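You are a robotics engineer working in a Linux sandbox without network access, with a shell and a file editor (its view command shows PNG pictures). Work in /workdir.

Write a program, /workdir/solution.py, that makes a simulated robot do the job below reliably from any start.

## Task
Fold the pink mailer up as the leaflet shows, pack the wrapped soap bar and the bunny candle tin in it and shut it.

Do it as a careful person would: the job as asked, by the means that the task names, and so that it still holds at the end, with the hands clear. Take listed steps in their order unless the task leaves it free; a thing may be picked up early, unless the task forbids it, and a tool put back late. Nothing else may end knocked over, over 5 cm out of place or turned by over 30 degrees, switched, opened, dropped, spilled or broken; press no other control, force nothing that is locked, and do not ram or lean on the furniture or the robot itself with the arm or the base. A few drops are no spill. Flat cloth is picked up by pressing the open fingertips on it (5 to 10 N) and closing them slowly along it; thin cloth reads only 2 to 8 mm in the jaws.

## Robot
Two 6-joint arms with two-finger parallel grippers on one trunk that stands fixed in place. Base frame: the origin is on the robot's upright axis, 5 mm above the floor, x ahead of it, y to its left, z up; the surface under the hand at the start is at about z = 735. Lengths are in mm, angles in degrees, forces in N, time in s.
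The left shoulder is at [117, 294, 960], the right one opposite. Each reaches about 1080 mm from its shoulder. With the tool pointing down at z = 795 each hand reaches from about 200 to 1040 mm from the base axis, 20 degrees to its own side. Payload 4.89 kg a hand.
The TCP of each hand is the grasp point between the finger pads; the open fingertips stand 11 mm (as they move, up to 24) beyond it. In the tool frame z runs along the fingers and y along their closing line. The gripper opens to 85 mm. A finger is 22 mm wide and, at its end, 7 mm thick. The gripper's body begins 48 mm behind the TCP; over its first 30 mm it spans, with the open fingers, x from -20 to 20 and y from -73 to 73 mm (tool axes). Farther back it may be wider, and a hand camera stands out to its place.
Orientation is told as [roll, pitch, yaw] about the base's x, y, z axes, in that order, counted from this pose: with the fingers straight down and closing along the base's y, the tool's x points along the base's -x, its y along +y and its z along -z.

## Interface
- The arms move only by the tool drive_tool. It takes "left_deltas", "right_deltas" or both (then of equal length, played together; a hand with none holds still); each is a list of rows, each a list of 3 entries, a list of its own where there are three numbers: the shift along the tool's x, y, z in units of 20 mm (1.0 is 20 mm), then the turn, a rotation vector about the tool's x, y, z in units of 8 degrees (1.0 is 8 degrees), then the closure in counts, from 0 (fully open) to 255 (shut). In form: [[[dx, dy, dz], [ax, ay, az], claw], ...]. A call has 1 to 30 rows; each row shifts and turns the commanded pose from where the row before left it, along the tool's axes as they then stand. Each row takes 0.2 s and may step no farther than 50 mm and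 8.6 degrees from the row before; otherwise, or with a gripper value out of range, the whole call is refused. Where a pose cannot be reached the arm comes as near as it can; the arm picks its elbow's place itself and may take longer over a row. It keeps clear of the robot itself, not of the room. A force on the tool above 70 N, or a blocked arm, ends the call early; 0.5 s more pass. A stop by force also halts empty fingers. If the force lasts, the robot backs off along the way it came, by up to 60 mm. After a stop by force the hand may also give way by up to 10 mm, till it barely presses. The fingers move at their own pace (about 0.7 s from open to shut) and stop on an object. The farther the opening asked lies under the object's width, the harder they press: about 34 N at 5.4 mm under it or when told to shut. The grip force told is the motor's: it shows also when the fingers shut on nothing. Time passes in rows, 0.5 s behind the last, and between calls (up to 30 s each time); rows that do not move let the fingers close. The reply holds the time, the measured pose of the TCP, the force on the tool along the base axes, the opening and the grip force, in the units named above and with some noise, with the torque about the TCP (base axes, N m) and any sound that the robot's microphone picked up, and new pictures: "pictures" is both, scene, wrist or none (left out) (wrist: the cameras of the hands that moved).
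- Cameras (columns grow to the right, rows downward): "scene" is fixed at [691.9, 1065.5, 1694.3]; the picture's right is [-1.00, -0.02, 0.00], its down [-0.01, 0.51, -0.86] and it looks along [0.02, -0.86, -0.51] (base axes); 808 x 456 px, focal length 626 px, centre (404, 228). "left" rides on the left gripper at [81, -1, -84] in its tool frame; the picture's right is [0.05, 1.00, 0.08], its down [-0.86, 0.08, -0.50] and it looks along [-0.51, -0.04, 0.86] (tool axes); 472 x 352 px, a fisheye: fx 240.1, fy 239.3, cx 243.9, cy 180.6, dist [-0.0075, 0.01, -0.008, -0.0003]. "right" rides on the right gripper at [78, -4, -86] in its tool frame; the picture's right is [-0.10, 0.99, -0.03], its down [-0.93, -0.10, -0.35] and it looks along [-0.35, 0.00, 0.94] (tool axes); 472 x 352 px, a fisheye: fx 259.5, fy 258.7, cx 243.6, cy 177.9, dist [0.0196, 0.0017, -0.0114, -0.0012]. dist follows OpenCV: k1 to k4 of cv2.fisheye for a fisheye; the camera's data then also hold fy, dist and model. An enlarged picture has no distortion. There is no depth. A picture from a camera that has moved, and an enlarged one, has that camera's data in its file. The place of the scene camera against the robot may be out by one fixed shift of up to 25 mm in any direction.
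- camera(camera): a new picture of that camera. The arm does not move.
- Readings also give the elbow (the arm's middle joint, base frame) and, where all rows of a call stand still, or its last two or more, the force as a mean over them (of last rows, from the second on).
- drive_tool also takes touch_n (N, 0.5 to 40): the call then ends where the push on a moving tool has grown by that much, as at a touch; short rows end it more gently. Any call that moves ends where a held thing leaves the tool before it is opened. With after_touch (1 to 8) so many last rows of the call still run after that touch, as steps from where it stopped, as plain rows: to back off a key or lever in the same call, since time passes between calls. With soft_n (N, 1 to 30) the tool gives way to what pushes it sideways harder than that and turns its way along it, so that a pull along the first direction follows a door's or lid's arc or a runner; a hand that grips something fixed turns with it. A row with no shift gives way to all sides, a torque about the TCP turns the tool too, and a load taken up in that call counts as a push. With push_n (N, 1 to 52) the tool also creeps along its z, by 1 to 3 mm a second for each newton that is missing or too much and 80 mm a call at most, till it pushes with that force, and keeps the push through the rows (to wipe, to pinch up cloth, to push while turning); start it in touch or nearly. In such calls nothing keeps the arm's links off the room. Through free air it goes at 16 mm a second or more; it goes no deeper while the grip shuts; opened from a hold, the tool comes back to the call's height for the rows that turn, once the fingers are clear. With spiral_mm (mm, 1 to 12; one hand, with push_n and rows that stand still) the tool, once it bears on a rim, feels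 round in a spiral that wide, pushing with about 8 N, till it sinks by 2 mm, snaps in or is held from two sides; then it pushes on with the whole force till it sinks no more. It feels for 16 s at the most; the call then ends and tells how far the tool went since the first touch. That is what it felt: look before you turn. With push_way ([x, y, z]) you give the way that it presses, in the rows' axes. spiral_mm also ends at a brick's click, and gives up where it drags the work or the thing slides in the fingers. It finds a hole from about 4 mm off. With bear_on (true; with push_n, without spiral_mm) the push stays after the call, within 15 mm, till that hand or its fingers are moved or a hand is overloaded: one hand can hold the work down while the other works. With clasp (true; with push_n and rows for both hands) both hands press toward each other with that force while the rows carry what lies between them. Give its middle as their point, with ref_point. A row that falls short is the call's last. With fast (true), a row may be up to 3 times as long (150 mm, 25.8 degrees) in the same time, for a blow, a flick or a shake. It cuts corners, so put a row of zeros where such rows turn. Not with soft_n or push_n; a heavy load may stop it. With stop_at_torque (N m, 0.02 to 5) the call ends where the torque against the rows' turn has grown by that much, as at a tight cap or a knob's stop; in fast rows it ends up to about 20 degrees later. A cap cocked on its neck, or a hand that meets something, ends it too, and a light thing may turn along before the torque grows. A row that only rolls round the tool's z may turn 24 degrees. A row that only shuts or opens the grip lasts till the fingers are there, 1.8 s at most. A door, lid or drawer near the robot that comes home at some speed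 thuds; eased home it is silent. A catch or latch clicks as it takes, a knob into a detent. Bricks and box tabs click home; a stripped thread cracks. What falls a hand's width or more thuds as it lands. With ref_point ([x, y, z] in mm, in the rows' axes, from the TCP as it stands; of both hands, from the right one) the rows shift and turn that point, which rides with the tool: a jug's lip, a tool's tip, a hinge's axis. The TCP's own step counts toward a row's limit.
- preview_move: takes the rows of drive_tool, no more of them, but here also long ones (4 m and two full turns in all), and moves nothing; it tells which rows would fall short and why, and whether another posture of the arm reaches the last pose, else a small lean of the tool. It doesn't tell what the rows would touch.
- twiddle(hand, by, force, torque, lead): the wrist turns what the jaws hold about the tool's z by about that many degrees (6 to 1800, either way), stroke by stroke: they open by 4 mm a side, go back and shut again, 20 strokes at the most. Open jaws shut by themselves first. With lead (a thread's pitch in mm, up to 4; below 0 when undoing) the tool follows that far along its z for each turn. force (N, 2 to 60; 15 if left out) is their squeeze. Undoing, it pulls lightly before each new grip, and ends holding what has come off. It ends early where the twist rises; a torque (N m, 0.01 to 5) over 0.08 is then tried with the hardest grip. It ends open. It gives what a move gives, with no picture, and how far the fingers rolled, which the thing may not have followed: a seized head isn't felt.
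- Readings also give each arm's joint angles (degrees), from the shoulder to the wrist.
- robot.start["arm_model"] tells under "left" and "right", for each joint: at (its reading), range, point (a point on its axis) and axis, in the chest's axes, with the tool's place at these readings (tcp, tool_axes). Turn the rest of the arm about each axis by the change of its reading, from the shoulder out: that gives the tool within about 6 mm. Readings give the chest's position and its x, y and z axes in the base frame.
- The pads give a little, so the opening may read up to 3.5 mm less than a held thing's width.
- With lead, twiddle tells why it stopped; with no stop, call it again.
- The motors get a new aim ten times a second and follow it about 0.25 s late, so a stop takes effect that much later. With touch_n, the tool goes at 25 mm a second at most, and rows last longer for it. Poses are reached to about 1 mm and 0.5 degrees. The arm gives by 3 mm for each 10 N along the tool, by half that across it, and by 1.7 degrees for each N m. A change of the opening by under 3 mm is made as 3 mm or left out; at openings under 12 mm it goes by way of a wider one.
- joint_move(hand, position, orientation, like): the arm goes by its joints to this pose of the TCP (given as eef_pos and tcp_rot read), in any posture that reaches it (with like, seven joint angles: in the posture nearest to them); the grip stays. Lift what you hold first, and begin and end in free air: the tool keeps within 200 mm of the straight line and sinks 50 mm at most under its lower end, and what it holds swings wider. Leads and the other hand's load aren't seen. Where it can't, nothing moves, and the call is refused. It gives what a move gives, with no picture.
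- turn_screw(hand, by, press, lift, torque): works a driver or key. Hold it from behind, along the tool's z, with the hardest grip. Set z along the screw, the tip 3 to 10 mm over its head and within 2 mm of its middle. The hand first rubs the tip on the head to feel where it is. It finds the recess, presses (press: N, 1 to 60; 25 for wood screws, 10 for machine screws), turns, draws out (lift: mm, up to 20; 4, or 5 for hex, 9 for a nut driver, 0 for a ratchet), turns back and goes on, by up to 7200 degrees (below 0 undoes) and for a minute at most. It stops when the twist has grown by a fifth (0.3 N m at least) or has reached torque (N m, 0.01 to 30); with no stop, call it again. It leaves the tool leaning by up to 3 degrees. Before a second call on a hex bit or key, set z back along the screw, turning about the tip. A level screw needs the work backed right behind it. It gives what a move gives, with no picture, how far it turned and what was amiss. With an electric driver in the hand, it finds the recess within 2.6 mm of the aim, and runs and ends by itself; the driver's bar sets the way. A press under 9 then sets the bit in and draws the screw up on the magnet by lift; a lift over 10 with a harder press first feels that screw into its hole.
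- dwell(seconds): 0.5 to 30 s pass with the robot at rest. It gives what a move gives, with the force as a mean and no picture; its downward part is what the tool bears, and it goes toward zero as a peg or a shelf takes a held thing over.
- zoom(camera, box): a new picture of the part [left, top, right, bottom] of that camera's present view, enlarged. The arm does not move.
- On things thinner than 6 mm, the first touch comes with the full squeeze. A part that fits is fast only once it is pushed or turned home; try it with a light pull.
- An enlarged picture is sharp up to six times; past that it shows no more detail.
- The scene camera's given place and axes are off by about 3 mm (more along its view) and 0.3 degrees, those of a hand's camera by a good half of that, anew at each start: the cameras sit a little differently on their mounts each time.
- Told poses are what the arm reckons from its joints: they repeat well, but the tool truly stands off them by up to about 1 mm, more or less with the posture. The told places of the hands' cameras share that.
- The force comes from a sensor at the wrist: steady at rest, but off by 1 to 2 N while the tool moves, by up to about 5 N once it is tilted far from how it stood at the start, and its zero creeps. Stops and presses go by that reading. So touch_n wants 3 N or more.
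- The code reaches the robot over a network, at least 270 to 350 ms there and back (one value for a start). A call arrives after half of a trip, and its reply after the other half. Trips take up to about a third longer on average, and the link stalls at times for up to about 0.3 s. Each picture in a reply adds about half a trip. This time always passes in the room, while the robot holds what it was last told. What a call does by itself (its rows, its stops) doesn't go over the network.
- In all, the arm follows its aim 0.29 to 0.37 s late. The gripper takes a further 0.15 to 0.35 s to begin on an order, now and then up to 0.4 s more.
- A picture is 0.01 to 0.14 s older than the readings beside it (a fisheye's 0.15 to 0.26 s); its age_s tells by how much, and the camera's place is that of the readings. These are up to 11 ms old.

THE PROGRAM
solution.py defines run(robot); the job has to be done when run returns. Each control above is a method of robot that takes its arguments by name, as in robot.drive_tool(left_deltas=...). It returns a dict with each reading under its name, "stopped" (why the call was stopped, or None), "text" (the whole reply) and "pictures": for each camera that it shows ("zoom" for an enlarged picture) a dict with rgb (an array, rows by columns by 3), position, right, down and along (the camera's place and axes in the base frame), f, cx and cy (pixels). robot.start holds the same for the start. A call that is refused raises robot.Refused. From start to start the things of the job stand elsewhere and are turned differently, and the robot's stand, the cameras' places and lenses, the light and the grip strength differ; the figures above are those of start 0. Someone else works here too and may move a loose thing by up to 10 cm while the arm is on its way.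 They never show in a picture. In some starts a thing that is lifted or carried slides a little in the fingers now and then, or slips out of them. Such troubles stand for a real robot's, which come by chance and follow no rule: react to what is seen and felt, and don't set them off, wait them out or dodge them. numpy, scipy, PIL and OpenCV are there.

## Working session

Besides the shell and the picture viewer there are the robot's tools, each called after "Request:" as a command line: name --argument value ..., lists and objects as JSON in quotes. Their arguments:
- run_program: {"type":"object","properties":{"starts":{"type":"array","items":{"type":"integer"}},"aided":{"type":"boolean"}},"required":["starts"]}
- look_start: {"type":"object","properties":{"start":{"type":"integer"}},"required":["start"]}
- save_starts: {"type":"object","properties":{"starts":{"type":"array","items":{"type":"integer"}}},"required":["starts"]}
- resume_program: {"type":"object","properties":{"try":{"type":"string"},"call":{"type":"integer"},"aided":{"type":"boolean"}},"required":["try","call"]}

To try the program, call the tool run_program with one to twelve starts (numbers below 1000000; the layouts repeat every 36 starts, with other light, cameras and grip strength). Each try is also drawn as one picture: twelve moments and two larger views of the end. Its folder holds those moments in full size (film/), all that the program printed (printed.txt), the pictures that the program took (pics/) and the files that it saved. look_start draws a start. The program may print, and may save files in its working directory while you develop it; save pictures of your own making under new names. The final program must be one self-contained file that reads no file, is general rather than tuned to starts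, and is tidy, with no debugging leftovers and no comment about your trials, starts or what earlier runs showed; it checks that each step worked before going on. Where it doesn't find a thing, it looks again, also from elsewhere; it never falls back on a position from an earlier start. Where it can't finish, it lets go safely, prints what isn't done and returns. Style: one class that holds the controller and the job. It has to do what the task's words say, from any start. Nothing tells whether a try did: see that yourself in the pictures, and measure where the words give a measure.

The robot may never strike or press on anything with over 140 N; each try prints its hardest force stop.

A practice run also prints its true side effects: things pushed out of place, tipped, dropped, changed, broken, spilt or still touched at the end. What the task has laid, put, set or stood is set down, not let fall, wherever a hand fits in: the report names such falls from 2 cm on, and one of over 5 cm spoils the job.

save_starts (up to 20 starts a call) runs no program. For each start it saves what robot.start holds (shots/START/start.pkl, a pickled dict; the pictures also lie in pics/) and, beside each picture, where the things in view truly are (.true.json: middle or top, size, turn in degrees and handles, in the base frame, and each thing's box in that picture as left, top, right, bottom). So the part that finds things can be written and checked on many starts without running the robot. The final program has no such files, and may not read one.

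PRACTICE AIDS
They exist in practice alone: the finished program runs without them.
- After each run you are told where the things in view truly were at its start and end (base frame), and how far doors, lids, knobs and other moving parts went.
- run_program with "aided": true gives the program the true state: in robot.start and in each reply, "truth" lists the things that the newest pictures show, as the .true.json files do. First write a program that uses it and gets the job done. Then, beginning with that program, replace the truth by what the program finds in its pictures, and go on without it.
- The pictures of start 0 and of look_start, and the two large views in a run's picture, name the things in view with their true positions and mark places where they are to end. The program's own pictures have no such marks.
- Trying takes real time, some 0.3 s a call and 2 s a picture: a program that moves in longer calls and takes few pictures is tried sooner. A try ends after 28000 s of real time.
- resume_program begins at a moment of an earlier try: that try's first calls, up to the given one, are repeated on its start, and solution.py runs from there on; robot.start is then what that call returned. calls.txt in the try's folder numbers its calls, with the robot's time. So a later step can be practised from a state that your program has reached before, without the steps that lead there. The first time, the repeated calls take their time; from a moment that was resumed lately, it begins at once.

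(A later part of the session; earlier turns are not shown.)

Request:
run_program --starts '[13,14,16,17,18,19,20,21]' --aided true

```text
start 13: the program ran to its end; ended at 749 s after 279 calls; force stops 0; side effects: none; picture: runs/046_start13/film.png
truly, at the start (base frame, mm): pink mailer middle [628.0, -134.0, 744.0], turned 165.0 degrees; wrapped soap bar middle [855.0, -447.0, 753.0], turned 109.0 degrees; pink mailer inside top [627.0, -138.0, 746.0], turned 165.0 degrees; bunny candle tin middle [868.0, 148.0, 752.0], turned -85.0 degrees; pink mailer tuck flap middle [566.0, -368.0, 744.0], turned to -0.0 degrees (shut 90.0, open 0.0); pink mailer left lid wing middle [687.0, -320.0, 744.0], turned to 0.0 degrees (shut 90.0, open 0.0); pink mailer lid middle [586.0, -293.0, 744.0], turned to -0.0 degrees (shut 90.0, open 0.0); pink mailer front wall middle [649.0, -54.0, 744.0], turned to 0.0 degrees (shut 90.0, open 0.0); pink mailer right front ear middle [540.0, -26.0, 744.0], turned to -0.0 degrees (shut 90.0, open 0.0); pink mailer left back ear middle [716.0, -241.0, 744.0], turned to 0.0 degrees (shut 90.0, open 0.0); pink mailer back wall middle [607.0, -214.0, 744.0], turned to -0.0 degrees (shut 90.0, open 0.0); pink mailer left front ear middle [758.0, -84.0, 744.0], turned to -0.0 degrees (shut 90.0, open 0.0); pink mailer right lid wing middle [484.0, -265.0, 744.0], turned to 0.0 degrees (shut 90.0, open 0.0); pink mailer right outer wall middle [507.0, -101.0, 744.0], turned to -0.0 degrees (shut 90.0, open 0.0); pink mailer right wall top middle [474.0, -92.0, 744.0], turned to -0.0 degrees (shut 90.0, open 0.0); pink mailer right back ear middle [498.0, -183.0, 744.0], turned to 0.0 degrees (shut 90.0, open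 0.0)
truly, at the end (base frame, mm): pink mailer right wall top middle [592.0, -164.0, 807.0], turned to 92.5 degrees (shut 90.0, open 0.0); pink mailer left wall top middle [588.0, 17.0, 807.0], turned to 92.8 degrees (shut 90.0, open 0.0); pink mailer right lid wing middle [593.0, -154.0, 782.0], turned to 94.5 degrees (shut 90.0, open 0.0); pink mailer left lid wing middle [590.0, 7.0, 782.0], turned to 92.4 degrees (shut 90.0, open 0.0); pink mailer right outer wall middle [592.0, -167.0, 776.0], turned to 89.6 degrees (shut 90.0, open 0.0); pink mailer right inner wall middle [592.0, -160.0, 776.0], turned to 86.8 degrees (shut 90.0, open 0.0); pink mailer left outer wall middle [588.0, 20.0, 776.0], turned to 89.6 degrees (shut 90.0, open 0.0); pink mailer left inner wall middle [588.0, 13.0, 776.0], turned to 86.6 degrees (shut 90.0, open 0.0); pink mailer lid middle [590.0, -74.0, 805.0], turned to 91.4 degrees (shut 90.0, open 0.0); pink mailer front wall middle [538.0, -75.0, 776.0], turned to 89.2 degrees (shut 90.0, open 0.0); pink mailer back wall middle [641.0, -72.0, 776.0], turned to 91.2 degrees (shut 90.0, open 0.0); striped carousel roof middle [757.0, 338.0, 765.0], turned -79.0 degrees
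truly, parts that move: pink mailer tuck flap turns from 90 (shut) to 0 (open) degrees: -0 at the start, -0 to 119.5 on the way, 88.2 at the end; pink mailer left lid wing turns from 90 (shut) to 0 (open) degrees: 0 at the start, 0 to 162.3 on the way, 92.4 at the end; pink mailer lid turns from 90 (shut) to 0 (open) degrees: -0 at the start, -9.5 to 91.5 on the way, 91.4 at the end; pink mailer front wall turns from 90 (shut) to 0 (open) degrees: 0 at the start, 0 to 155.8 on the way, 89.2 at the end; pink mailer right front ear turns from 90 (shut) to 0 (open) degrees: -0 at the start, -56.2 to 171 on the way, 89.4 at the end; pink mailer left back ear turns from 90 (shut) to 0 (open) degrees: 0 at the start, -44.4 to 156.5 on the way, 89.5 at the end; pink mailer back wall turns from 90 (shut) to 0 (open) degrees: -0 at the start, -0.2 to 152.2 on the way, 91.2 at the end; pink mailer left front ear turns from 90 (shut) to 0 (open) degrees: -0 at the start, -56.2 to 159.7 on the way, 89.5 at the end
The mailer is packed and shut.

start 14: the program ran to its end; ended at 471 s after 165 calls; force stops 0; side effects: none; picture: runs/046_start14/film.png
truly, at the start (base frame, mm): pink mailer middle [798.0, 41.0, 739.0], turned 157.0 degrees; wrapped soap bar middle [725.0, -272.0, 748.0], turned -95.0 degrees; pink mailer inside top [796.0, 37.0, 740.0], turned 157.0 degrees; bunny candle tin middle [786.0, 203.0, 747.0], turned 128.0 degrees; striped carousel roof middle [630.0, 500.0, 760.0], turned -59.0 degrees; pink mailer tuck flap middle [704.0, -183.0, 739.0], turned to -0.0 degrees (shut 90.0, open 0.0); pink mailer right inner wall middle [619.0, 116.0, 739.0], turned to -0.0 degrees (shut 90.0, open 0.0); pink mailer right lid wing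 middle [637.0, -70.0, 739.0], turned to 0.0 degrees (shut 90.0, open 0.0); pink mailer right wall top middle [651.0, 103.0, 739.0], turned to -0.0 degrees (shut 90.0, open 0.0); pink mailer right front ear middle [726.0, 159.0, 739.0], turned to -0.0 degrees (shut 90.0, open 0.0); pink mailer right outer wall middle [683.0, 89.0, 739.0], turned to -0.0 degrees (shut 90.0, open 0.0); pink mailer lid middle [734.0, -111.0, 739.0], turned to -0.0 degrees (shut 90.0, open 0.0); pink mailer right back ear middle [663.0, 9.0, 739.0], turned to 0.0 degrees (shut 90.0, open 0.0); flowered carousel column middle [549.0, 670.0, 790.0], turned -31.0 degrees
truly, at the end (base frame, mm): pink mailer middle [490.0, 14.0, 739.0], turned -76.0 degrees; wrapped soap bar middle [645.0, -291.0, 748.0], turned -107.0 degrees; pink mailer inside top [494.0, 15.0, 740.0], turned -76.0 degrees; bunny candle tin middle [763.0, 289.0, 747.0], turned 140.0 degrees; pink mailer tuck flap middle [556.0, 30.0, 924.0], turned to 36.4 degrees (shut 90.0, open 0.0); pink mailer left lid wing middle [534.0, 133.0, 850.0], turned to 0.1 degrees (shut 90.0, open 0.0); pink mailer right lid wing middle [584.0, -71.0, 850.0], turned to 0.1 degrees (shut 90.0, open 0.0); pink mailer lid middle [559.0, 31.0, 850.0], turned to -0.1 degrees (shut 90.0, open 0.0); pink mailer right front ear middle [479.0, -80.0, 771.0], turned to 94.0 degrees (shut 90.0, open 0.0); pink mailer right back ear middle [544.0, -64.0, 772.0], turned to 94.2 degrees (shut 90.0, open 0.0); pink mailer left front ear middle [401.0, 106.0, 767.0], turned to -23.8 degrees (shut 90.0, open 0.0); pink mailer left back ear middle [528.0, 137.0, 767.0], turned to -24.4 degrees (shut 90.0, open 0.0); pink mailer left outer wall middle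 [460.0, 135.0, 739.0], turned to 0.0 degrees (shut 90.0, open 0.0); pink mailer right outer wall middle [519.0, -108.0, 739.0], turned to 0.0 degrees (shut 90.0, open 0.0); pink mailer left wall top middle [452.0, 169.0, 739.0], turned to -0.8 degrees (shut 90.0, open 0.0); pink mailer right wall top middle [528.0, -141.0, 739.0], turned to 1.1 degrees (shut 90.0, open 0.0)
truly, parts that move: pink mailer tuck flap turns from 90 (shut) to 0 (open) degrees: -0 at the start, -0 to 76.4 on the way, 36.4 at the end; pink mailer right inner wall turns from 90 (shut) to 0 (open) degrees: -0 at the start, -0 to 0.2 on the way, 0.2 at the end; pink mailer right lid wing turns from 90 (shut) to 0 (open) degrees: 0 at the start, 0 to 0.1 on the way, 0.1 at the end; pink mailer right wall top turns from 90 (shut) to 0 (open) degrees: -0 at the start, -0 to 1.1 on the way, 1.1 at the end; pink mailer right front ear turns from 90 (shut) to 0 (open) degrees: -0 at the start, -46.3 to 169.1 on the way, 94 at the end; pink mailer right outer wall turns from 90 (shut) to 0 (open) degrees: -0 at the start, -0 to 0.4 on the way, 0 at the end; pink mailer lid turns from 90 (shut) to 0 (open) degrees: -0 at the start, -10.8 to 10.6 on the way, -0.1 at the end; pink mailer right back ear turns from 90 (shut) to 0 (open) degrees: 0 at the start, -46.9 to 158.5 on the way, 94.2 at the end
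Could not fold the right ears in: the fold ('front ear', 1) stands at 132 degrees.
Could not fold the right ears in: the fold ('front ear', 1) stands at 129 degrees.

start 16: the program ran to its end; ended at 765 s after 279 calls; force stops 0; side effects: none; picture: runs/046_start16/film.png
truly, at the start (base frame, mm): pink mailer middle [671.0, 16.0, 744.0], turned 60.0 degrees; wrapped soap bar middle [844.0, -187.0, 752.0], turned -156.0 degrees; pink mailer inside top [667.0, 18.0, 746.0], turned 60.0 degrees; bunny candle tin middle [920.0, -96.0, 751.0], turned 105.0 degrees; pink mailer right lid wing middle [580.0, 189.0, 744.0], turned to 0.0 degrees (shut 90.0, open 0.0); pink mailer right back ear middle [656.0, 154.0, 744.0], turned to 0.0 degrees (shut 90.0, open 0.0); pink mailer lid middle [528.0, 98.0, 744.0], turned to -0.0 degrees (shut 90.0, open 0.0); pink mailer back wall middle [599.0, 57.0, 744.0], turned to -0.0 degrees (shut 90.0, open 0.0); pink mailer right outer wall middle [733.0, 124.0, 744.0], turned to -0.0 degrees (shut 90.0, open 0.0); pink mailer tuck flap middle [461.0, 136.0, 744.0], turned to -0.0 degrees (shut 90.0, open 0.0); pink mailer right wall top middle [750.0, 155.0, 744.0], turned to -0.0 degrees (shut 90.0, open 0.0); pink mailer right inner wall middle [767.0, 184.0, 744.0], turned to -0.0 degrees (shut 90.0, open 0.0); pink mailer left lid wing middle [476.0, 6.0, 744.0], turned to 0.0 degrees (shut 90.0, open 0.0); pink mailer left back ear middle [544.0, -41.0, 744.0], turned to 0.0 degrees (shut 90.0, open 0.0); pink mailer right front ear middle [797.0, 73.0, 744.0], turned to -0.0 degrees (shut 90.0, open 0.0); pink mailer left inner wall middle [574.0, -152.0, 744.0], turned to -0.0 degrees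 (shut 90.0, open 0.0)
truly, at the end (base frame, mm): pink mailer right wall top middle [567.0, -52.0, 807.0], turned to 91.5 degrees (shut 90.0, open 0.0); pink mailer left wall top middle [541.0, 126.0, 807.0], turned to 92.9 degrees (shut 90.0, open 0.0); pink mailer right lid wing middle [567.0, -42.0, 782.0], turned to 95.3 degrees (shut 90.0, open 0.0); pink mailer left lid wing middle [544.0, 117.0, 782.0], turned to 92.8 degrees (shut 90.0, open 0.0); pink mailer right outer wall middle [567.0, -56.0, 776.0], turned to 89.6 degrees (shut 90.0, open 0.0); pink mailer left outer wall middle [541.0, 130.0, 776.0], turned to 89.6 degrees (shut 90.0, open 0.0); pink mailer right inner wall middle [566.0, -49.0, 776.0], turned to 87.8 degrees (shut 90.0, open 0.0); pink mailer left inner wall middle [542.0, 123.0, 776.0], turned to 86.5 degrees (shut 90.0, open 0.0); pink mailer lid middle [554.0, 37.0, 805.0], turned to 91.4 degrees (shut 90.0, open 0.0); pink mailer front wall middle [503.0, 30.0, 775.0], turned to 89.2 degrees (shut 90.0, open 0.0); pink mailer back wall middle [604.0, 44.0, 776.0], turned to 91.2 degrees (shut 90.0, open 0.0); striped carousel roof middle [622.0, 469.0, 765.0], turned -63.0 degrees
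truly, parts that move: pink mailer right lid wing turns from 90 (shut) to 0 (open) degrees: 0 at the start, 0 to 165.4 on the way, 95.3 at the end; pink mailer right back ear turns from 90 (shut) to 0 (open) degrees: 0 at the start, -46.8 to 157.8 on the way, 89.5 at the end; pink mailer lid turns from 90 (shut) to 0 (open) degrees: -0 at the start, -4.9 to 91.5 on the way, 91.4 at the end; pink mailer back wall turns from 90 (shut) to 0 (open) degrees: -0 at the start, -0 to 153 on the way, 91.2 at the end; pink mailer right outer wall turns from 90 (shut) to 0 (open) degrees: -0 at the start, -0.1 to 90.5 on the way, 89.6 at the end; pink mailer tuck flap turns from 90 (shut) to 0 (open) degrees: -0 at the start, -0 to 115.6 on the way, 88.2 at the end; pink mailer right wall top turns from 90 (shut) to 0 (open) degrees: -0 at the start, -0.8 to 94.2 on the way, 91.5 at the end; pink mailer right inner wall turns from 90 (shut) to 0 (open) degrees: -0 at the start, -0 to 130.3 on the way, 87.8 at the end
The mailer is packed and shut.

start 17: the program ran to its end; ended at 822 s after 311 calls; force stops 0; side effects: none; picture: runs/046_start17/film.png
truly, at the start (base frame, mm): pink mailer middle [752.0, -99.0, 748.0], turned 16.0 degrees; wrapped soap bar middle [865.0, -448.0, 756.0], turned 116.0 degrees; pink mailer inside top [751.0, -95.0, 749.0], turned 16.0 degrees; bunny candle tin middle [1039.0, 91.0, 756.0], turned -164.0 degrees; pink mailer left lid wing middle [605.0, 29.0, 748.0], turned to 0.0 degrees (shut 90.0, open 0.0); pink mailer tuck flap middle [684.0, 133.0, 748.0], turned to -0.0 degrees (shut 90.0, open 0.0); pink mailer lid middle [706.0, 59.0, 748.0], turned to -0.0 degrees (shut 90.0, open 0.0); pink mailer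 left back ear middle [621.0, -52.0, 748.0], turned to 0.0 degrees (shut 90.0, open 0.0); pink mailer back wall middle [729.0, -19.0, 748.0], turned to -0.0 degrees (shut 90.0, open 0.0); pink mailer left outer wall middle [632.0, -134.0, 748.0], turned to -0.0 degrees (shut 90.0, open 0.0); pink mailer left wall top middle [598.0, -144.0, 748.0], turned to -0.0 degrees (shut 90.0, open 0.0); pink mailer left inner wall middle [566.0, -154.0, 748.0], turned to -0.0 degrees (shut 90.0, open 0.0); pink mailer right lid wing middle [807.0, 88.0, 748.0], turned to 0.0 degrees (shut 90.0, open 0.0); pink mailer left front ear middle [667.0, -209.0, 748.0], turned to -0.0 degrees (shut 90.0, open 0.0); pink mailer right back ear middle [837.0, 10.0, 748.0], turned to 0.0 degrees (shut 90.0, open 0.0); pink mailer front wall middle [775.0, -179.0, 748.0], turned to 0.0 degrees (shut 90.0, open 0.0)
truly, at the end (base frame, mm): pink mailer left wall top middle [580.0, 47.0, 811.0], turned to 92.5 degrees (shut 90.0, open 0.0); pink mailer right wall top middle [584.0, -133.0, 811.0], turned to 92.1 degrees (shut 90.0, open 0.0); pink mailer left lid wing middle [581.0, 38.0, 786.0], turned to 93.2 degrees (shut 90.0, open 0.0); pink mailer right lid wing middle [585.0, -124.0, 785.0], turned to 92.2 degrees (shut 90.0, open 0.0); pink mailer left outer wall middle [580.0, 50.0, 780.0], turned to 89.6 degrees (shut 90.0, open 0.0); pink mailer right outer wall middle [584.0, -137.0, 780.0], turned to 89.6 degrees (shut 90.0, open 0.0); pink mailer left inner wall middle [580.0, 43.0, 780.0], turned to 86.8 degrees (shut 90.0, open 0.0); pink mailer right inner wall middle [584.0, -129.0, 780.0], turned to 87.2 degrees (shut 90.0, open 0.0); pink mailer lid middle [582.0, -43.0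, 809.0], turned to 91.4 degrees (shut 90.0, open 0.0); pink mailer front wall middle [530.0, -44.0, 779.0], turned to 89.2 degrees (shut 90.0, open 0.0); pink mailer back wall middle [633.0, -42.0, 779.0], turned to 91.2 degrees (shut 90.0, open 0.0)
truly, parts that move: pink mailer left lid wing turns from 90 (shut) to 0 (open) degrees: 0 at the start, -0.3 to 163.9 on the way, 93.2 at the end; pink mailer tuck flap turns from 90 (shut) to 0 (open) degrees: -0 at the start, -0 to 119.1 on the way, 88.1 at the end; pink mailer lid turns from 90 (shut) to 0 (open) degrees: -0 at the start, -9.1 to 91.5 on the way, 91.4 at the end; pink mailer left back ear turns from 90 (shut) to 0 (open) degrees: 0 at the start, -43.8 to 158.4 on the way, 89.5 at the end; pink mailer back wall turns from 90 (shut) to 0 (open) degrees: -0 at the start, -0 to 152 on the way, 91.2 at the end; pink mailer left outer wall turns from 90 (shut) to 0 (open) degrees: -0 at the start, -0.2 to 90.5 on the way, 89.6 at the end; pink mailer left wall top turns from 90 (shut) to 0 (open) degrees: -0 at the start, -0.8 to 94 on the way, 92.5 at the end; pink mailer left inner wall turns from 90 (shut) to 0 (open) degrees: -0 at the start, -0 to 140.8 on the way, 86.8 at the end
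The mailer is packed and shut.

start 18: the program ran to its end; ended at 763 s after 287 calls; force stops 0; side effects: none; picture: runs/046_start18/film.png
truly, at the start (base frame, mm): pink mailer middle [699.0, -204.0, 744.0], turned 120.0 degrees; wrapped soap bar middle [740.0, -633.0, 753.0], turned 106.0 degrees; pink mailer inside top [696.0, -206.0, 746.0], turned 120.0 degrees; bunny candle tin middle [890.0, -57.0, 751.0], turned -103.0 degrees; pink mailer tuck flap middle [489.0, -325.0, 744.0], turned to -0.0 degrees (shut 90.0, open 0.0); pink mailer left lid wing middle [609.0, -377.0, 744.0], turned to 0.0 degrees (shut 90.0, open 0.0); pink mailer lid middle [557.0, -286.0, 744.0], turned to -0.0 degrees (shut 90.0, open 0.0); flowered carousel column middle [813.0, 355.0, 794.0], turned -128.0 degrees; pink mailer left back ear middle [685.0, -342.0, 744.0], turned to 0.0 degrees (shut 90.0, open 0.0); pink mailer back wall middle [627.0, -246.0, 744.0], turned to -0.0 degrees (shut 90.0, open 0.0); pink mailer right lid wing middle [505.0, -195.0, 744.0], turned to 0.0 degrees (shut 90.0, open 0.0); brown carousel bunny middle [931.0, 627.0, 766.0], turned -111.0 degrees; pink mailer left wall top middle [779.0, -343.0, 744.0], turned to -0.0 degrees (shut 90.0, open 0.0); pink mailer left outer wall middle [762.0, -312.0, 744.0], turned to -0.0 degrees (shut 90.0, open 0.0); pink mailer left inner wall middle [796.0, -372.0, 744.0], turned to -0.0 degrees (shut 90.0, open 0.0)
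truly, at the end (base frame, mm): pink mailer right wall top middle [574.0, -253.0, 807.0], turned to 91.8 degrees (shut 90.0, open 0.0); pink mailer left wall top middle [570.0, -73.0, 807.0], turned to 92.7 degrees (shut 90.0, open 0.0); pink mailer right lid wing middle [576.0, -243.0, 782.0], turned to 94.7 degrees (shut 90.0, open 0.0); pink mailer left lid wing middle [572.0, -83.0, 782.0], turned to 94.4 degrees (shut 90.0, open 0.0); pink mailer right outer wall middle [574.0, -256.0, 776.0], turned to 89.6 degrees (shut 90.0, open 0.0); pink mailer left outer wall middle [570.0, -69.0, 776.0], turned to 89.6 degrees (shut 90.0, open 0.0); pink mailer right inner wall middle [574.0, -249.0, 776.0], turned to 87.6 degrees (shut 90.0, open 0.0); pink mailer left inner wall middle [570.0, -76.0, 776.0], turned to 86.6 degrees (shut 90.0, open 0.0); pink mailer lid middle [573.0, -163.0, 805.0], turned to 91.4 degrees (shut 90.0, open 0.0); pink mailer front wall middle [520.0, -164.0, 776.0], turned to 89.2 degrees (shut 90.0, open 0.0); pink mailer back wall middle [623.0, -162.0, 776.0], turned to 91.2 degrees (shut 90.0, open 0.0); striped carousel roof middle [867.0, 155.0, 769.0], turned -92.0 degrees
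truly, parts that move: pink mailer tuck flap turns from 90 (shut) to 0 (open) degrees: -0 at the start, -0 to 117.4 on the way, 88.2 at the end; pink mailer left lid wing turns from 90 (shut) to 0 (open) degrees: 0 at the start, -0.7 to 163.6 on the way, 94.4 at the end; pink mailer lid turns from 90 (shut) to 0 (open) degrees: -0 at the start, -8.5 to 91.5 on the way, 91.4 at the end; pink mailer left back ear turns from 90 (shut) to 0 (open) degrees: 0 at the start, -43.2 to 156.7 on the way, 89.5 at the end; pink mailer back wall turns from 90 (shut) to 0 (open) degrees: -0 at the start, -0 to 151.9 on the way, 91.2 at the end; pink mailer right lid wing turns from 90 (shut) to 0 (open) degrees: 0 at the start, 0 to 164.7 on the way, 94.7 at the end; pink mailer left wall top turns from 90 (shut) to 0 (open) degrees: -0 at the start, -0.8 to 94.1 on the way, 92.7 at the end; pink mailer left outer wall turns from 90 (shut) to 0 (open) degrees: -0 at the start, -0.2 to 90.5 on the way, 89.6 at the end
The mailer is packed and shut.

start 19: the program ran to its end; ended at 900 s after 337 calls; force stops 0; side effects: none; picture: runs/046_start19/film.png
truly, at the start (base frame, mm): pink mailer middle [640.0, -447.0, 749.0], turned 58.0 degrees; wrapped soap bar middle [705.0, -681.0, 759.0], turned 6.0 degrees; pink mailer inside top [636.0, -445.0, 750.0], turned 58.0 degrees; bunny candle tin middle [691.0, -198.0, 756.0], turned 23.0 degrees; pink mailer left inner wall middle [537.0, -612.0, 749.0], turned to -0.0 degrees (shut 90.0, open 0.0); pink mailer left wall top middle [555.0, -583.0, 749.0], turned to -0.0 degrees (shut 90.0, open 0.0); pink mailer left back ear middle [511.0, -500.0, 749.0], turned to 0.0 degrees (shut 90.0, open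 0.0); pink mailer left outer wall middle [573.0, -553.0, 749.0], turned to -0.0 degrees (shut 90.0, open 0.0); pink mailer left lid wing middle [445.0, -449.0, 749.0], turned to 0.0 degrees (shut 90.0, open 0.0); pink mailer left front ear middle [649.0, -586.0, 749.0], turned to -0.0 degrees (shut 90.0, open 0.0); pink mailer back wall middle [569.0, -403.0, 749.0], turned to -0.0 degrees (shut 90.0, open 0.0); pink mailer lid middle [500.0, -360.0, 749.0], turned to -0.0 degrees (shut 90.0, open 0.0); pink mailer right lid wing middle [556.0, -271.0, 749.0], turned to 0.0 degrees (shut 90.0, open 0.0); striped carousel roof middle [775.0, 147.0, 770.0], turned -79.0 degrees; pink mailer tuck flap middle [434.0, -319.0, 749.0], turned to -0.0 degrees (shut 90.0, open 0.0); pink mailer front wall middle [710.0, -491.0, 749.0], turned to 0.0 degrees (shut 90.0, open 0.0)
truly, at the end (base frame, mm): pink mailer right wall top middle [536.0, -287.0, 812.0], turned to 91.5 degrees (shut 90.0, open 0.0); pink mailer left wall top middle [567.0, -109.0, 812.0], turned to 92.9 degrees (shut 90.0, open 0.0); pink mailer right lid wing middle [539.0, -277.0, 787.0], turned to 95.9 degrees (shut 90.0, open 0.0); pink mailer left lid wing middle [566.0, -120.0, 787.0], turned to 95.6 degrees (shut 90.0, open 0.0); pink mailer right outer wall middle [536.0, -291.0, 781.0], turned to 89.6 degrees (shut 90.0, open 0.0); pink mailer right inner wall middle [537.0, -284.0, 781.0], turned to 87.9 degrees (shut 90.0, open 0.0); pink mailer left outer wall middle [567.0, -106.0, 781.0], turned to 89.6 degrees (shut 90.0, open 0.0); pink mailer left inner wall middle [566.0, -113.0, 781.0], turned to 86.5 degrees (shut 90.0, open 0.0); pink mailer lid middle [552.0, -198.0, 810.0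], turned to 91.4 degrees (shut 90.0, open 0.0); pink mailer front wall middle [500.0, -190.0, 780.0], turned to 89.2 degrees (shut 90.0, open 0.0); pink mailer back wall middle [601.0, -207.0, 781.0], turned to 91.2 degrees (shut 90.0, open 0.0); striped carousel roof middle [775.0, 147.0, 770.0], turned -79.0 degrees
truly, parts that move: pink mailer left inner wall turns from 90 (shut) to 0 (open) degrees: -0 at the start, -0 to 130.1 on the way, 86.5 at the end; pink mailer left wall top turns from 90 (shut) to 0 (open) degrees: -0 at the start, -0.7 to 94 on the way, 92.9 at the end; pink mailer left back ear turns from 90 (shut) to 0 (open) degrees: 0 at the start, -31.7 to 157.8 on the way, 89.5 at the end; pink mailer left outer wall turns from 90 (shut) to 0 (open) degrees: -0 at the start, -0.1 to 90.4 on the way, 89.6 at the end; pink mailer left lid wing turns from 90 (shut) to 0 (open) degrees: 0 at the start, -0.2 to 166.4 on the way, 95.6 at the end; pink mailer left front ear turns from 90 (shut) to 0 (open) degrees: -0 at the start, -28.7 to 159.9 on the way, 89.4 at the end; pink mailer back wall turns from 90 (shut) to 0 (open) degrees: -0 at the start, -0 to 149.6 on the way, 91.2 at the end; pink mailer lid turns from 90 (shut) to 0 (open) degrees: -0 at the start, -2.7 to 91.5 on the way, 91.4 at the end
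Could not move the mailer to a free spot: the tin is not in the jaws.
The mailer is packed and shut.

start 20: the program ran to its end; ended at 786 s after 289 calls; force stops 0; side effects: none; picture: runs/046_start20/film.png
truly, at the start (base frame, mm): pink mailer middle [762.0, -168.0, 738.0], turned 37.0 degrees; wrapped soap bar middle [827.0, 42.0, 747.0], turned -113.0 degrees; pink mailer inside top [759.0, -165.0, 740.0], turned 37.0 degrees; bunny candle tin middle [796.0, -508.0, 745.0], turned 170.0 degrees; pink mailer tuck flap middle [615.0, 24.0, 738.0], turned to -0.0 degrees (shut 90.0, open 0.0); pink mailer lid middle [662.0, -37.0, 738.0], turned to -0.0 degrees (shut 90.0, open 0.0); pink mailer left inner wall middle [608.0, -286.0, 738.0], turned to -0.0 degrees (shut 90.0, open 0.0); pink mailer left lid wing middle [579.0, -101.0, 738.0], turned to 0.0 degrees (shut 90.0, open 0.0); pink mailer left front ear middle [722.0, -301.0, 738.0], turned to -0.0 degrees (shut 90.0, open 0.0); pink mailer left wall top middle [635.0, -265.0, 738.0], turned to -0.0 degrees (shut 90.0, open 0.0); pink mailer right lid wing middle [746.0, 26.0, 738.0], turned to 0.0 degrees (shut 90.0, open 0.0); pink mailer left outer wall middle [662.0, -244.0, 738.0], turned to -0.0 degrees (shut 90.0, open 0.0); pink mailer back wall middle [711.0, -102.0, 738.0], turned to -0.0 degrees (shut 90.0, open 0.0); pink mailer left back ear middle [623.0, -172.0, 738.0], turned to 0.0 degrees (shut 90.0, open 0.0); pink mailer right back ear middle [802.0, -35.0, 738.0], turned to 0.0 degrees (shut 90.0, open 0.0); striped carousel roof middle [758.0, 247.0, 759.0], turned -129.0 degrees
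truly, at the end (base frame, mm): pink mailer right wall top middle [544.0, -235.0, 801.0], turned to 92.6 degrees (shut 90.0, open 0.0); pink mailer left wall top middle [548.0, -55.0, 801.0], turned to 92.8 degrees (shut 90.0, open 0.0); pink mailer left lid wing middle [550.0, -65.0, 776.0], turned to 95.0 degrees (shut 90.0, open 0.0); pink mailer right lid wing middle [546.0, -225.0, 776.0], turned to 94.5 degrees (shut 90.0, open 0.0); pink mailer right outer wall middle [544.0, -238.0, 770.0], turned to 89.6 degrees (shut 90.0, open 0.0); pink mailer left outer wall middle [549.0, -51.0, 770.0], turned to 89.6 degrees (shut 90.0, open 0.0); pink mailer right inner wall middle [544.0, -231.0, 770.0], turned to 86.7 degrees (shut 90.0, open 0.0); pink mailer left inner wall middle [548.0, -58.0, 770.0], turned to 86.5 degrees (shut 90.0, open 0.0); pink mailer lid middle [547.0, -145.0, 799.0], turned to 91.4 degrees (shut 90.0, open 0.0); pink mailer front wall middle [494.0, -144.0, 769.0], turned to 89.2 degrees (shut 90.0, open 0.0); pink mailer back wall middle [597.0, -146.0, 770.0], turned to 91.2 degrees (shut 90.0, open 0.0); striped carousel roof middle [758.0, 247.0, 759.0], turned -129.0 degrees
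truly, parts that move: pink mailer tuck flap turns from 90 (shut) to 0 (open) degrees: -0 at the start, -0 to 119.5 on the way, 88.2 at the end; pink mailer lid turns from 90 (shut) to 0 (open) degrees: -0 at the start, -2.6 to 91.5 on the way, 91.4 at the end; pink mailer left inner wall turns from 90 (shut) to 0 (open) degrees: -0 at the start, -0 to 129 on the way, 86.5 at the end; pink mailer left lid wing turns from 90 (shut) to 0 (open) degrees: 0 at the start, -0.1 to 167.1 on the way, 95 at the end; pink mailer left front ear turns from 90 (shut) to 0 (open) degrees: -0 at the start, -33 to 158.4 on the way, 89.4 at the end; pink mailer left wall top turns from 90 (shut) to 0 (open) degrees: -0 at the start, -0.8 to 94 on the way, 92.8 at the end; pink mailer right lid wing turns from 90 (shut) to 0 (open) degrees: 0 at the start, 0 to 165.9 on the way, 94.5 at the end; pink mailer left outer wall turns from 90 (shut) to 0 (open) degrees: -0 at the start, -0.1 to 90.4 on the way, 89.6 at the end
The mailer is packed and shut.

start 21: the program ran to its end; ended at 284 s after 108 calls; force stops 0; side effects: gift mailer left inner is still touched; picture: runs/046_start21/film.png
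truly, at the start (base frame, mm): pink mailer middle [803.0, -181.0, 750.0], turned 26.0 degrees; wrapped soap bar middle [921.0, -378.0, 759.0], turned -93.0 degrees; pink mailer inside top [801.0, -177.0, 752.0], turned 26.0 degrees; bunny candle tin middle [913.0, 230.0, 757.0], turned 149.0 degrees; pink mailer left inner wall middle [628.0, -265.0, 750.0], turned to -0.0 degrees (shut 90.0, open 0.0); pink mailer left wall top middle [658.0, -250.0, 750.0], turned to -0.0 degrees (shut 90.0, open 0.0); pink mailer left outer wall middle [690.0, -235.0, 750.0], turned to -0.0 degrees (shut 90.0, open 0.0); pink mailer left front ear middle [736.0, -303.0, 750.0], turned to -0.0 degrees (shut 90.0, open 0.0); flowered carousel column middle [664.0, 528.0, 803.0], turned -33.0 degrees; pink mailer left back ear middle [666.0, -156.0, 750.0], turned to 0.0 degrees (shut 90.0, open 0.0); pink mailer left lid wing middle [637.0, -78.0, 750.0], turned to 0.0 degrees (shut 90.0, open 0.0); pink mailer front wall middle [838.0, -256.0, 750.0], turned to 0.0 degrees (shut 90.0, open 0.0); pink mailer back wall middle [767.0, -106.0, 750.0], turned to -0.0 degrees (shut 90.0, open 0.0)
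truly, at the end (base frame, mm): pink mailer middle [467.0, -61.0, 751.0], turned -85.0 degrees; wrapped soap bar middle [921.0, -378.0, 759.0], turned -93.0 degrees; pink mailer inside top [471.0, -61.0, 752.0], turned -85.0 degrees; bunny candle tin middle [913.0, 230.0, 757.0], turned 149.0 degrees; pink mailer left wall top middle [454.0, 98.0, 750.0], turned to -0.6 degrees (shut 90.0, open 0.0); pink mailer left inner wall middle [451.0, 132.0, 750.0], turned to 0.7 degrees (shut 90.0, open 0.0); pink mailer left outer wall middle [457.0, 63.0, 751.0], turned to -0.0 degrees (shut 90.0, open 0.0); pink mailer left back ear middle [517.0, 55.0, 781.0], turned to -19.9 degrees (shut 90.0, open 0.0); pink mailer left front ear middle [394.0, 45.0, 778.0], turned to -15.1 degrees (shut 90.0, open 0.0); pink mailer left lid wing middle [509.0, 48.0, 863.0], turned to 0.1 degrees (shut 90.0, open 0.0); pink mailer tuck flap middle [502.0, -58.0, 936.0], turned to 36.2 degrees (shut 90.0, open 0.0); pink mailer back wall middle [519.0, -57.0, 782.0], turned to 90.3 degrees (shut 90.0, open 0.0); pink mailer front wall middle [409.0, -66.0, 781.0], turned to 76.7 degrees (shut 90.0, open 0.0); pink mailer right lid wing middle [527.0, -162.0, 863.0], turned to 0.1 degrees (shut 90.0, open 0.0); pink mailer lid middle [518.0, -57.0, 863.0], turned to -0.2 degrees (shut 90.0, open 0.0); pink mailer right front ear middle [413.0, -178.0, 778.0], turned to -15.1 degrees (shut 90.0, open 0.0)
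truly, parts that move: pink mailer left inner wall turns from 90 (shut) to 0 (open) degrees: -0 at the start, -0 to 0.8 on the way, 0.7 at the end; pink mailer left wall top turns from 90 (shut) to 0 (open) degrees: -0 at the start, -0.7 to -0 on the way, -0.6 at the end; pink mailer left outer wall turns from 90 (shut) to 0 (open) degrees: -0 at the start, -0 to 0.1 on the way, -0 at the end; pink mailer left front ear turns from 90 (shut) to 0 (open) degrees: -0 at the start, -33.7 to -0 on the way, -15.1 at the end; pink mailer left back ear turns from 90 (shut) to 0 (open) degrees: 0 at the start, -44 to 0.1 on the way, -19.9 at the end; pink mailer left lid wing turns from 90 (shut) to 0 (open) degrees: 0 at the start, 0 to 0.1 on the way, 0.1 at the end; pink mailer front wall turns from 90 (shut) to 0 (open) degrees: 0 at the start, 0 to 150.1 on the way, 76.7 at the end; pink mailer back wall turns from 90 (shut) to 0 (open) degrees: -0 at the start, -0 to 152.5 on the way, 90.3 at the end
Could not fold the right ears in: the mailer is not where it was.
Could not fold the right ears in: the mailer is not where it was.
```

```bash
cd /workdir && ./S 046; ./L 14 6 | head -60; ./L 21 5 | tail -40
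```

```text
## 046_start13  spot 28 [585.6 -71.1 736.6 -90. ] [165. 530.] 1
END t748 P@[-1. -1.1 1.6] y-0.7 t0 fw=89 lbe=90 liw=87 llw=92 low=90 lwt=93 l=91 rbe=90 rfe=89 riw=87 rlw=94 row=90 rwt=92
## 046_start14  spot 21 [486.4 14.4 733.9 -77.5] [ 85. 510.] 1
FAIL 6 ("the fold ('front ear', 1) stands at 132 degrees")
FAIL 6 ("the fold ('front ear', 1) stands at 129 degrees")
FAIL 6 ("the fold ('front ear', 1) stands at 132 degrees")
END t470 P@[-0.6 -1.4 1.8] y0.4 t0 lbe=-24 lfe=-24 rbe=94 rfe=94 tf=36
## 046_start16  spot 34 [565.4 30.3 736. -83.5] [145. 570.] -1
END t764 P@[1.4 1.1 1.8] y-0.2 t0 lfe=89 liw=86 llw=93 low=90 lwt=93 l=91 rbe=90 rfe=89 riw=88 rlw=95 row=90 rwt=92
## 046_start17  spot 29 [576.4 -42.5 743.7 -90. ] [105. 530.] 1
END t821 P@[-0.5 -0.1 1.4] y-0.5 t0 lbe=90 lfe=89 liw=87 llw=93 low=90 lwt=92 l=91 rfe=89 riw=87 rlw=92 row=90 rwt=92
## 046_start18  spot 32 [ 568. -162.1 741.7 -90. ] [145. 530.] 1
END t762 P@[-0.3 -0.5 1.2] y-0.3 t0 lfe=89 liw=87 llw=94 low=90 lwt=93 l=91 rbe=90 rfe=89 riw=88 rlw=95 row=90 rwt=92
## 046_start19  spot 1 [ 563.6 -198.7 746.1 -97.5] [225. 550.] 1
FAIL 2 ('the tin is not in the jaws')
END t899 P@[-0.6 -0.7 1.2] y-0.4 t0 lfe=89 liw=86 llw=96 low=90 lwt=93 l=91 rbe=90 rfe=89 riw=88 rlw=96 row=90 rwt=92
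## 046_start20  spot 33 [ 559.5 -148.4 734.6 -90. ] [205. 510.] 1
END t785 P@[-0.3 -1.5 0.9] y0.1 t0 lfe=89 liw=86 llw=95 low=90 lwt=93 l=91 rbe=90 rfe=89 riw=87 rlw=94 row=90 rwt=93
## 046_start21  spot 8 [473. -66.3 743.5 -83.5] [ 85. 490.] 1
FAIL 6 ('the mailer is not where it was')
FAIL 6 ('the mailer is not where it was')
FAIL 6 ('the mailer is not where it was')
END t284 P@[-1.2 0.5 2.6] y0.1 t0 bw=90 fw=77 lbe=-20 lfe=-15 rfe=-15 tf=36
## /workdir/runs/046_start14
== 6 fold the right ears in #0 call 102 t299 cpu24 [486.5 11.7 737.2 -77.9]
#105 hold:678 l e[-1 0 13] F[1 -4 39] o85 
#106 hold:683 l e[-1 1 16] F[0 0 46] o85 
 scan bk 91.69525539015152
 scan ft 15
 fit#107 n1 q0.67 bk:92 ft:30 | P@[-0.1 0.4 1.8] y-0.5 t0 bw=91 fw=89 lbe=-24 lfe=-24 rfe=-24 tf=36
#111 fold_ears:1212 r e[0 -2 -1] F[1 -2 2] o0 bw=86 rbe=156 
#112 fold_ears:1213 r e[0 -1 0] F[0 -1 1] o0 rbe=88 
#115 fold_ears:1212 r e[0 -1 0] F[0 1 0] o0 P@[-1.4 4.3 1.8] y1.7 t0 fw=81 rfe=169 
#116 fold_ears:1213 r e[0 -2 0] F[1 -1 0] o0 rfe=94 
 scan bk 85.67734475164573
 scan ft 12
 scan rbe 90
 scan rfe 132
 fit#121 n2 q0.68 bk:86 ft:12 | P@[-0.9 -1.4 1.8] y0.4 t0 lbe=-24 lfe=-24 rbe=88 rfe=94 tf=36
FAIL 6 RuntimeError("the fold ('front ear', 1) stands at 132 degrees")
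 scan bk 85.63764919751294
 scan ft 9
 scan rbe 90
 scan rfe 132
 fit#124 n2 q0.70 bk:86 ft:12 | P@[-0.8 -1.7 1.8] y0.4 t0 lbe=-24 lfe=-24 rbe=88 rfe=94 tf=36
== 6 fold the right ears in #1 call 124 t356 cpu29 [490.9 13.7 737.2 -76.4]
#127 hold:678 l e[0 0 13] F[1 -1 37] o85 
#128 hold:683 l e[-1 1 17] F[-1 -4 46] o85 
 scan bk 85.99190049453013
 scan ft 18
 fit#129 n1 q0.67 bk:86 ft:20 | P@[-0.3 -2.3 1.8] y0.5 t0 bw=85 fw=81 lbe=-24 lfe=-24 rfe=94 tf=36
#133 fold_ears:1212 r e[0 -1 0] F[1 -2 1] o0 bw=82 rbe=156 
#134 fold_ears:1213 r e[0 -2 0] F[1 -1 1] o0 rbe=92 rfe=74 
#137 fold_ears:1212 r e[0 -1 0] F[0 0 0] o0 rfe=159 
#138 fold_ears:1213 r e[-1 -1 0] F[0 0 1] o0 rfe=94 
 scan bk 82.4287675403666
 scan ft 9
 scan rbe 96
 scan rfe 129
 fit#143 n2 q0.69 bk:82 ft:12 | P@[-0.5 -0.8 1.8] y0.4 t0 lbe=-24 lfe=-24 rbe=92 rfe=94 tf=36
FAIL 6 RuntimeError("the fold ('front ear', 1) stands at 129 degrees")
 scan bk 82.44371129959377
 scan ft 12
 scan rbe 96
 scan rfe 132
 fit#146 n2 q0.67 bk:82 ft:12 | P@[-0.6 -0.9 1.8] y0.4 t0 lbe=-24 lfe=-24 rbe=92 rfe=94 tf=36
== 6 fold the right ears in #2 call 146 t416 cpu34 [491. 13.7 737.2 -76.4]
#149 hold:678 l e[-1 0 13] F[-1 -3 34] o85 
#150 hold:683 l e[0 1 18] F[2 -3 49] o85 
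 scan bk 82.93411163256856
 scan ft 18
 fit#151 n1 q0.66 bk:83 ft:11 | P@[-0.3 -1.3 1.8] y0.5 t0 bw=82 fw=82 lbe=-24 lfe=-24 rfe=94 tf=36
#155 fold_ears:1212 r e[-1 1 1] F[1 -2 1] o0 bw=80 rbe=158 
#156 fold_ears:1213 r e[-1 0 1] F[0 -1 1] o0 rbe=94 rfe=74 
#159 fold_ears:1212 r e[0 1 1] F[0 0 1] o0 rfe=156 
#160 fold_ears:1213 r e[-1 0 1] F[0 -1 0] o0 rfe=94 
 scan bk 81
 scan ft 15
 scan rbe 96
 scan rfe 132
 fit#165 n2 q0.65 bk:81 ft:12 | P@[-0.6 -1.4 1.8] y0.4 t0 lbe=-24 lfe=-24 rbe=94 rfe=94 tf=36
FAIL 6 RuntimeError("the fold ('front ear', 1) stands at 132 degrees")
END t470 P@[-0.6 -1.4 1.8] y0.4 t0 lbe=-24 lfe=-24 rbe=94 rfe=94 tf=36
#86 hold:678 l e[0 -1 13] F[-2 -5 36] o85 
#87 hold:683 l e[1 0 17] F[1 -1 46] o85 
 scan bk 89.80593151752915
 scan ft 18
 fit#88 n1 q0.54 bk:90 ft:22 | P@[7.2 2.7 2.6] y-0.5 t0 bw=90 fw=77 lbe=-20 lfe=-15 rfe=-15 tf=36
 scan bk 63
 scan ft -1.876943183492564
 fit#88 n1 q0.08 bk:37 ft:-9 | P@[47.1 -13.3 2.6] y-87.0 t0 bw=90 fw=77 lbe=-20 lfe=-15 rfe=-15 tf=36
FAIL 6 RuntimeError('the mailer is not where it was')
 scan bk 90
 scan ft 12
 scan rbe 0
 scan rfe 15
 fit#93 n2 q0.66 bk:90 ft:24 | P@[-1.1 1.3 2.6] y0.1 t0 lbe=-20 lfe=-15 rbe=-20 rfe=-15 tf=36
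== 6 fold the right ears in #1 call 93 t251 cpu15 [466.8 -62.2 748.4 -85.1]
#96 hold:678 l e[-1 0 14] F[-2 -5 36] o85 
#97 hold:683 l e[0 1 18] F[1 -2 46] o85 
 scan bk 89.9688035684318
 scan ft 18
 fit#98 n1 q0.53 bk:90 ft:22 | P@[3.4 2.4 2.6] y-0.4 t0 bw=90 fw=77 lbe=-20 lfe=-15 rfe=-15 tf=36
 scan bk 78
 scan ft -19.87935252774004
 fit#98 n1 q0.10 bk:80 ft:-7 | P@[43.1 21.1 2.6] y-80.7 t0 bw=90 fw=77 lbe=-20 lfe=-15 rfe=-15 tf=36
FAIL 6 RuntimeError('the mailer is not where it was')
 scan bk 89.87272089766083
 scan ft 18
 scan rbe 0
 scan rfe 0
 fit#103 n2 q0.62 bk:90 ft:21 | P@[-1.2 0.5 2.6] y0.1 t0 lbe=-20 lfe=-15 rbe=-20 rfe=-15 tf=36
== 6 fold the right ears in #2 call 103 t271 cpu18 [466.6 -62.2 748.4 -85.1]
#106 hold:678 l e[-2 0 14] F[-2 -4 36] o85 
#107 hold:683 l e[-1 1 17] F[1 -5 48] o85 
 scan bk 89.80925624109284
 scan ft 21
 fit#108 n1 q0.58 bk:90 ft:28 | P@[3.8 1.8 2.6] y-0.4 t0 bw=90 fw=77 lbe=-20 lfe=-15 rfe=-15 tf=36
 scan bk 72
 scan ft 0
 fit#108 n1 q0.07 bk:67 ft:-4 | P@[39.7 -12.2 2.6] y-86.2 t0 bw=90 fw=77 lbe=-20 lfe=-15 rfe=-15 tf=36
FAIL 6 RuntimeError('the mailer is not where it was')
END t284 P@[-1.2 0.5 2.6] y0.1 t0 bw=90 fw=77 lbe=-20 lfe=-15 rfe=-15 tf=36
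```

```bash
cd /workdir && cat src/e_see.py
```

```text
    # ------------------------------------------------------------ seeing

    def photo(self, g):
        picture = self.robot.camera(camera=NAME[g])["pictures"][NAME[g]]
        return make_view(picture, g, self.measured(g), posture(-g, *stacked([self.measured(-g)]))[2][0])

    def seen(self, view, layer, points):
        return sample(view[layer], project(view, points, self.mount[view["hand"]]))

    def mailer_mask(self, view, folds):
        return silhouette(self.frame, folds, lambda q: project(view, q, self.mount[view["hand"]]), view["pale"].shape)

    def without_mailer(self, view):
        blank = np.where(cv2.dilate(self.mailer_mask(view, self.folds), np.ones((9, 9))), np.float32("nan"), 0)
        return dict(view, pale=view["pale"] + blank, colour=view["colour"] + blank[..., None])

    def fit(self, views, reach=(12, 5, 2.5), level=False, calibrate=False):
        """Fits the mailer's frame and its springy folds to the outline in the views.

        With level the table's height is fitted too, with calibrate the cameras' mounts.
        Returns the share of the outline in sight that agrees with the model.
        """
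        free = list(self.springy)
        start = np.r_[self.frame, self.mount[1], self.mount[-1], [self.folds.get(name, 0) for name in free]]
        spread = np.r_[30, 30, 20 * level, 10, np.tile([2, 2, 2, 0.2, 0.2, 0.2], 2) * calibrate, [12] * len(free)]
        loose = spread > 0

        def adopt(x):
            state = start.copy()
            state[loose] += x[1:] * spread[loose]
            self.frame, self.mount = state[:4], {1: state[4:10], -1: state[10:16]}
            self.folds.update(zip(free, state[16:]))

        def misses(x):
            adopt(x)
            points = folded(self.frame, self.folds, EDGE_PANEL, EDGE_POINT)
            return np.concatenate([
                ((partners - project(view, points[index], self.mount[view["hand"]])) * normal).sum(1)
                - 0.5 * x[0] * norm(normal) for view, (index, partners, normal, _) in zip(views, matches)])

        def cost(x):
            miss = misses(x)
            return np.r_[0.8 * miss / np.sqrt(1 + np.abs(miss) * 4 / limit), x]

        best = np.zeros(1 + loose.sum())
        for limit in reach:
            matches = [match_edges(view, self.mount[view["hand"]], self.frame, self.folds, limit) for view in views]
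            best = least_squares(cost, best, max_nfev=10).x
            adopt(best)
        return (np.abs(misses(best)) < 0.8 * reach[-1]).sum() / max(40, sum(match[3] for match in matches))

    def search(self, views, layer, middle, half, yaws):
        """Sets the frame to where the mailer's shape covers this layer of the views best."""
        step = 5
        grid = plane_grid((*middle[:2], self.frame[2]), np.add(half, 320), step)
        card = mean_of_known([np.clip(self.seen(view, layer, grid), 0, 1) for view in views], 0.5) - 0.5
        eye = views[-1]["position"] - vec(*middle[:2], self.frame[2])

        def shadow(points):
            return (eye + (points - eye) * eye[2] / np.maximum(eye[2] - points[:, 2:], 30))[:, :2] / step + 64

        found = []
        for yaw in yaws:
            shape = silhouette(vec(0, 0, 0, yaw), self.folds, shadow, (129, 129))
            pattern = 2.0 * shape - cv2.dilate(shape, np.ones((13, 13)))
            _, score, _, at = cv2.minMaxLoc(cv2.matchTemplate(card, pattern.astype(np.float32), cv2.TM_CCORR))
            found.append((score, *grid[at[1] + 64, at[0] + 64], yaw))
        self.frame = vec(*max(found)[1:])

    def scan(self, views, name):
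        """Sets a fold to the angle that suits the views best: by the silhouette, and a flap's upper cut edge."""
        last = self.folds.get(name, 0)
        cards = [np.nan_to_num(np.clip(view["card"], 0, 1) - 0.5) for view in views]
        own = EDGE_PANEL == list(PANELS).index(name)
        flap = name[0] in ("front ear", "back ear", "wing")

        def agreement(angle):
            folds = {**self.folds, name: angle}
            score = sum((self.mailer_mask(view, folds) * card).sum() for view, card in zip(views, cards))
            if flap:
                edge = folded(self.frame, folds, EDGE_PANEL[own], EDGE_POINT[own] * (1, 1, 0.5))
                upper = edge[None, edge[:, 2] > edge[:, 2].mean()]
                score += 12 * sum(np.nansum(self.seen(view, "cut", upper)) for view in views)
            return score - abs(angle - last) / 4

        self.folds[name] = max([last, *range(-30 * flap, 135, 3)], key=agreement)

    def look(self, hands, *moved):
        return self.locate([self.photo(g) for g in hands], *moved)

    def inspect(self, *moved):
        """Looks at the mailer from both sides."""
        self.gather(LOOKOUT)
        return self.look(HANDS, *moved)

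    def overview(self):
        """Pictures of the table from four places, which differ from attempt to attempt."""
        views = []
        for x, lean in ((450, 14), (560, -16)):
            self.travel({g: (vec(x, -220 * g, 1170) + self.attempt * vec(20, 10 * g, -20), aim(180, lean), 85)
                         for g in HANDS})
            views += [self.photo(g) for g in HANDS]
        return views

    def locate(self, views, *moved):
        """Finds the mailer again and measures the folds named in moved; returns how far it has shifted."""
        before, folds = self.frame, dict(self.folds)
        for lost in (False, True):
            if lost:
                for half, swing in ((200, 60), (40, 30)):
                    self.search(views[-1:], "card", self.frame, half, self.frame[3] + np.arange(-swing, swing + 1, 5))
            self.fit(views, reach=(20, 8))
            for name in dict.fromkeys([*sorted(self.springy), *moved]):
                self.scan(views, name)
            if self.fit(views, reach=(12, 5, 2.5 if self.mount[1].any() else 5)) > 0.6:
                return norm(self.frame[:2] - before[:2]) + 2 * abs(wrap(self.frame[3] - before[3]))
            self.frame, self.folds = before, dict(folds)
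        raise RuntimeError("the mailer is not where it was")

    def find_table(self, views):
        """Finds the table's front right corner as a frame: x runs to the back and y to the left."""
        middle = self.blank_middle()
        grid = plane_grid(middle, 1100, 4)
        mix = np.float32([[0.33, 2, 0], [0.33, -2, 1.5], [0.33, 0, -1.5]])
        layers = [cv2.GaussianBlur(self.seen(view, "colour", grid) @ mix, (9, 9), 2) for view in views]
        slopes = [mean_of_known([np.gradient(layer, axis=axis) for layer in layers], 0) for axis in (1, 0)]

        def strongest_line(azimuth, distances, extent):
            normal, along = vec(cos(azimuth), sin(azimuth)), vec(-sin(azimuth), cos(azimuth))
            cells = (1100 - distances[:, None, None] * normal + np.arange(*extent, 8)[:, None] * along) / 4
            across = sum(k * np.nan_to_num(sample(slope, cells)) for k, slope in zip(normal, slopes))
            strength = norm(np.median(across, 1))
            return strength.max(), distances[strength.argmax()] * normal

        corners = []
        for yaw in np.arange(-42, 42, 0.5):
            front = strongest_line(yaw, np.arange(80, 560, 2), (-300, 600))
            right = strongest_line(yaw + 90, np.arange(200, 800, 2), (-400, 150))
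            corners.append((front[0] * right[0], *(middle[:2] - front[1] - right[1]), middle[2], yaw))
        self.table = vec(*max(corners)[1:])

    def find_items(self, views, middle, half, step, tolerance=0.5):
        """Notes the places of the soap and the tin in this part of the table; returns those it saw."""
        grid = plane_grid((*middle[:2], self.frame[2] + 19), half, step)
        window = 2 * round(120 / step) + 1
        white = mean_of_known([standing_out(self.seen(self.without_mailer(view), "colour", grid), window)
                               for view in views], 0)
        blobs = [blob for blob in white_blobs(white, grid) if self.on_table(blob[0]).min() > 10]
        guesses = []
        for place, yaw, length, width, filled, contrast in blobs:
            misshape, name = min((norm(vec(length / size[0] - 1, width / size[1] - 1, filled - size[3])), name)
                                 for name, size in ITEMS.items())
            doubt = misshape + norm(place - middle[:2]) / 4000 + 0.02 / contrast
            if misshape < tolerance and doubt < 0.5 and name not in self.packed:
                guesses.append((doubt, name, *place, self.frame[2], yaw))
        found = {name: vec(*place) for _, name, *place in sorted(guesses, reverse=True)}
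        self.items.update(found)
        return found

    def contents(self, g):
        """Looks into the mailer from two places, against glare; returns X of each white square mm of its floor."""
        views = []
        for x in (40, -40):
            self.travel({g: placed(self.frame, shifted(OVERHEAD, x), g),
                         -g: placed(self.frame, shifted(HOME, z=110), -g)})
            views.append(self.photo(g))
        self.locate(views)
        grid = plane_grid((0, 0, 22), (76, 46), 1)
        red = np.fmax.reduce([self.seen(view, "red", located(self.frame, grid)) for view in views])
        white = red < min(np.nanpercentile(red, 80) - 0.18, 0.15)
        white = ndimage.binary_fill_holes(ndimage.binary_closing(white, iterations=3))
        return grid[ndimage.binary_opening(white, np.ones((15, 15)))][:, 0]

    def map_things(self, views):
        """Maps how high other things may stand: pale ones are carved, and the far table counts as cluttered."""
        views = [self.without_mailer(view) for view in views]
        grid = plane_grid((*MAP_MIDDLE, self.frame[2]), MAP_HALF, MAP_STEP)
        standing = (self.on_table(grid) > 70).all(-1)
        self.heights = 130.0 * standing * (norm(grid - self.blank_middle()) > 590)
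        for place in self.items.values():
            standing &= norm(grid - place[:3]) > 60
        for height in range(0, 360, 30):
            pale = np.fmin.reduce([self.seen(view, "pale", grid + UP * height) for view in views]) > 0.5
            pale = ndimage.binary_fill_holes(ndimage.binary_closing(pale, iterations=2))
            standing &= ndimage.binary_opening(pale, np.ones((2, 2)))
            self.heights = np.maximum(self.heights, (height + 30) * standing)
        solid = np.arange(0, 700, MAP_STEP)[:, None, None] < self.heights
        solid[0, 0, 0] = True
        self.distances = (ndimage.distance_transform_edt(~solid) - 0.5) * MAP_STEP

    def on_table(self, points):
        """How far points are from the table's front edge and from its right edge."""
        return (points[..., :2] - self.table[:2]) @ turn(z=self.table[3])[:2, :2]

    def blank_middle(self):
        return located(self.frame, BLANK_MIDDLE)
```

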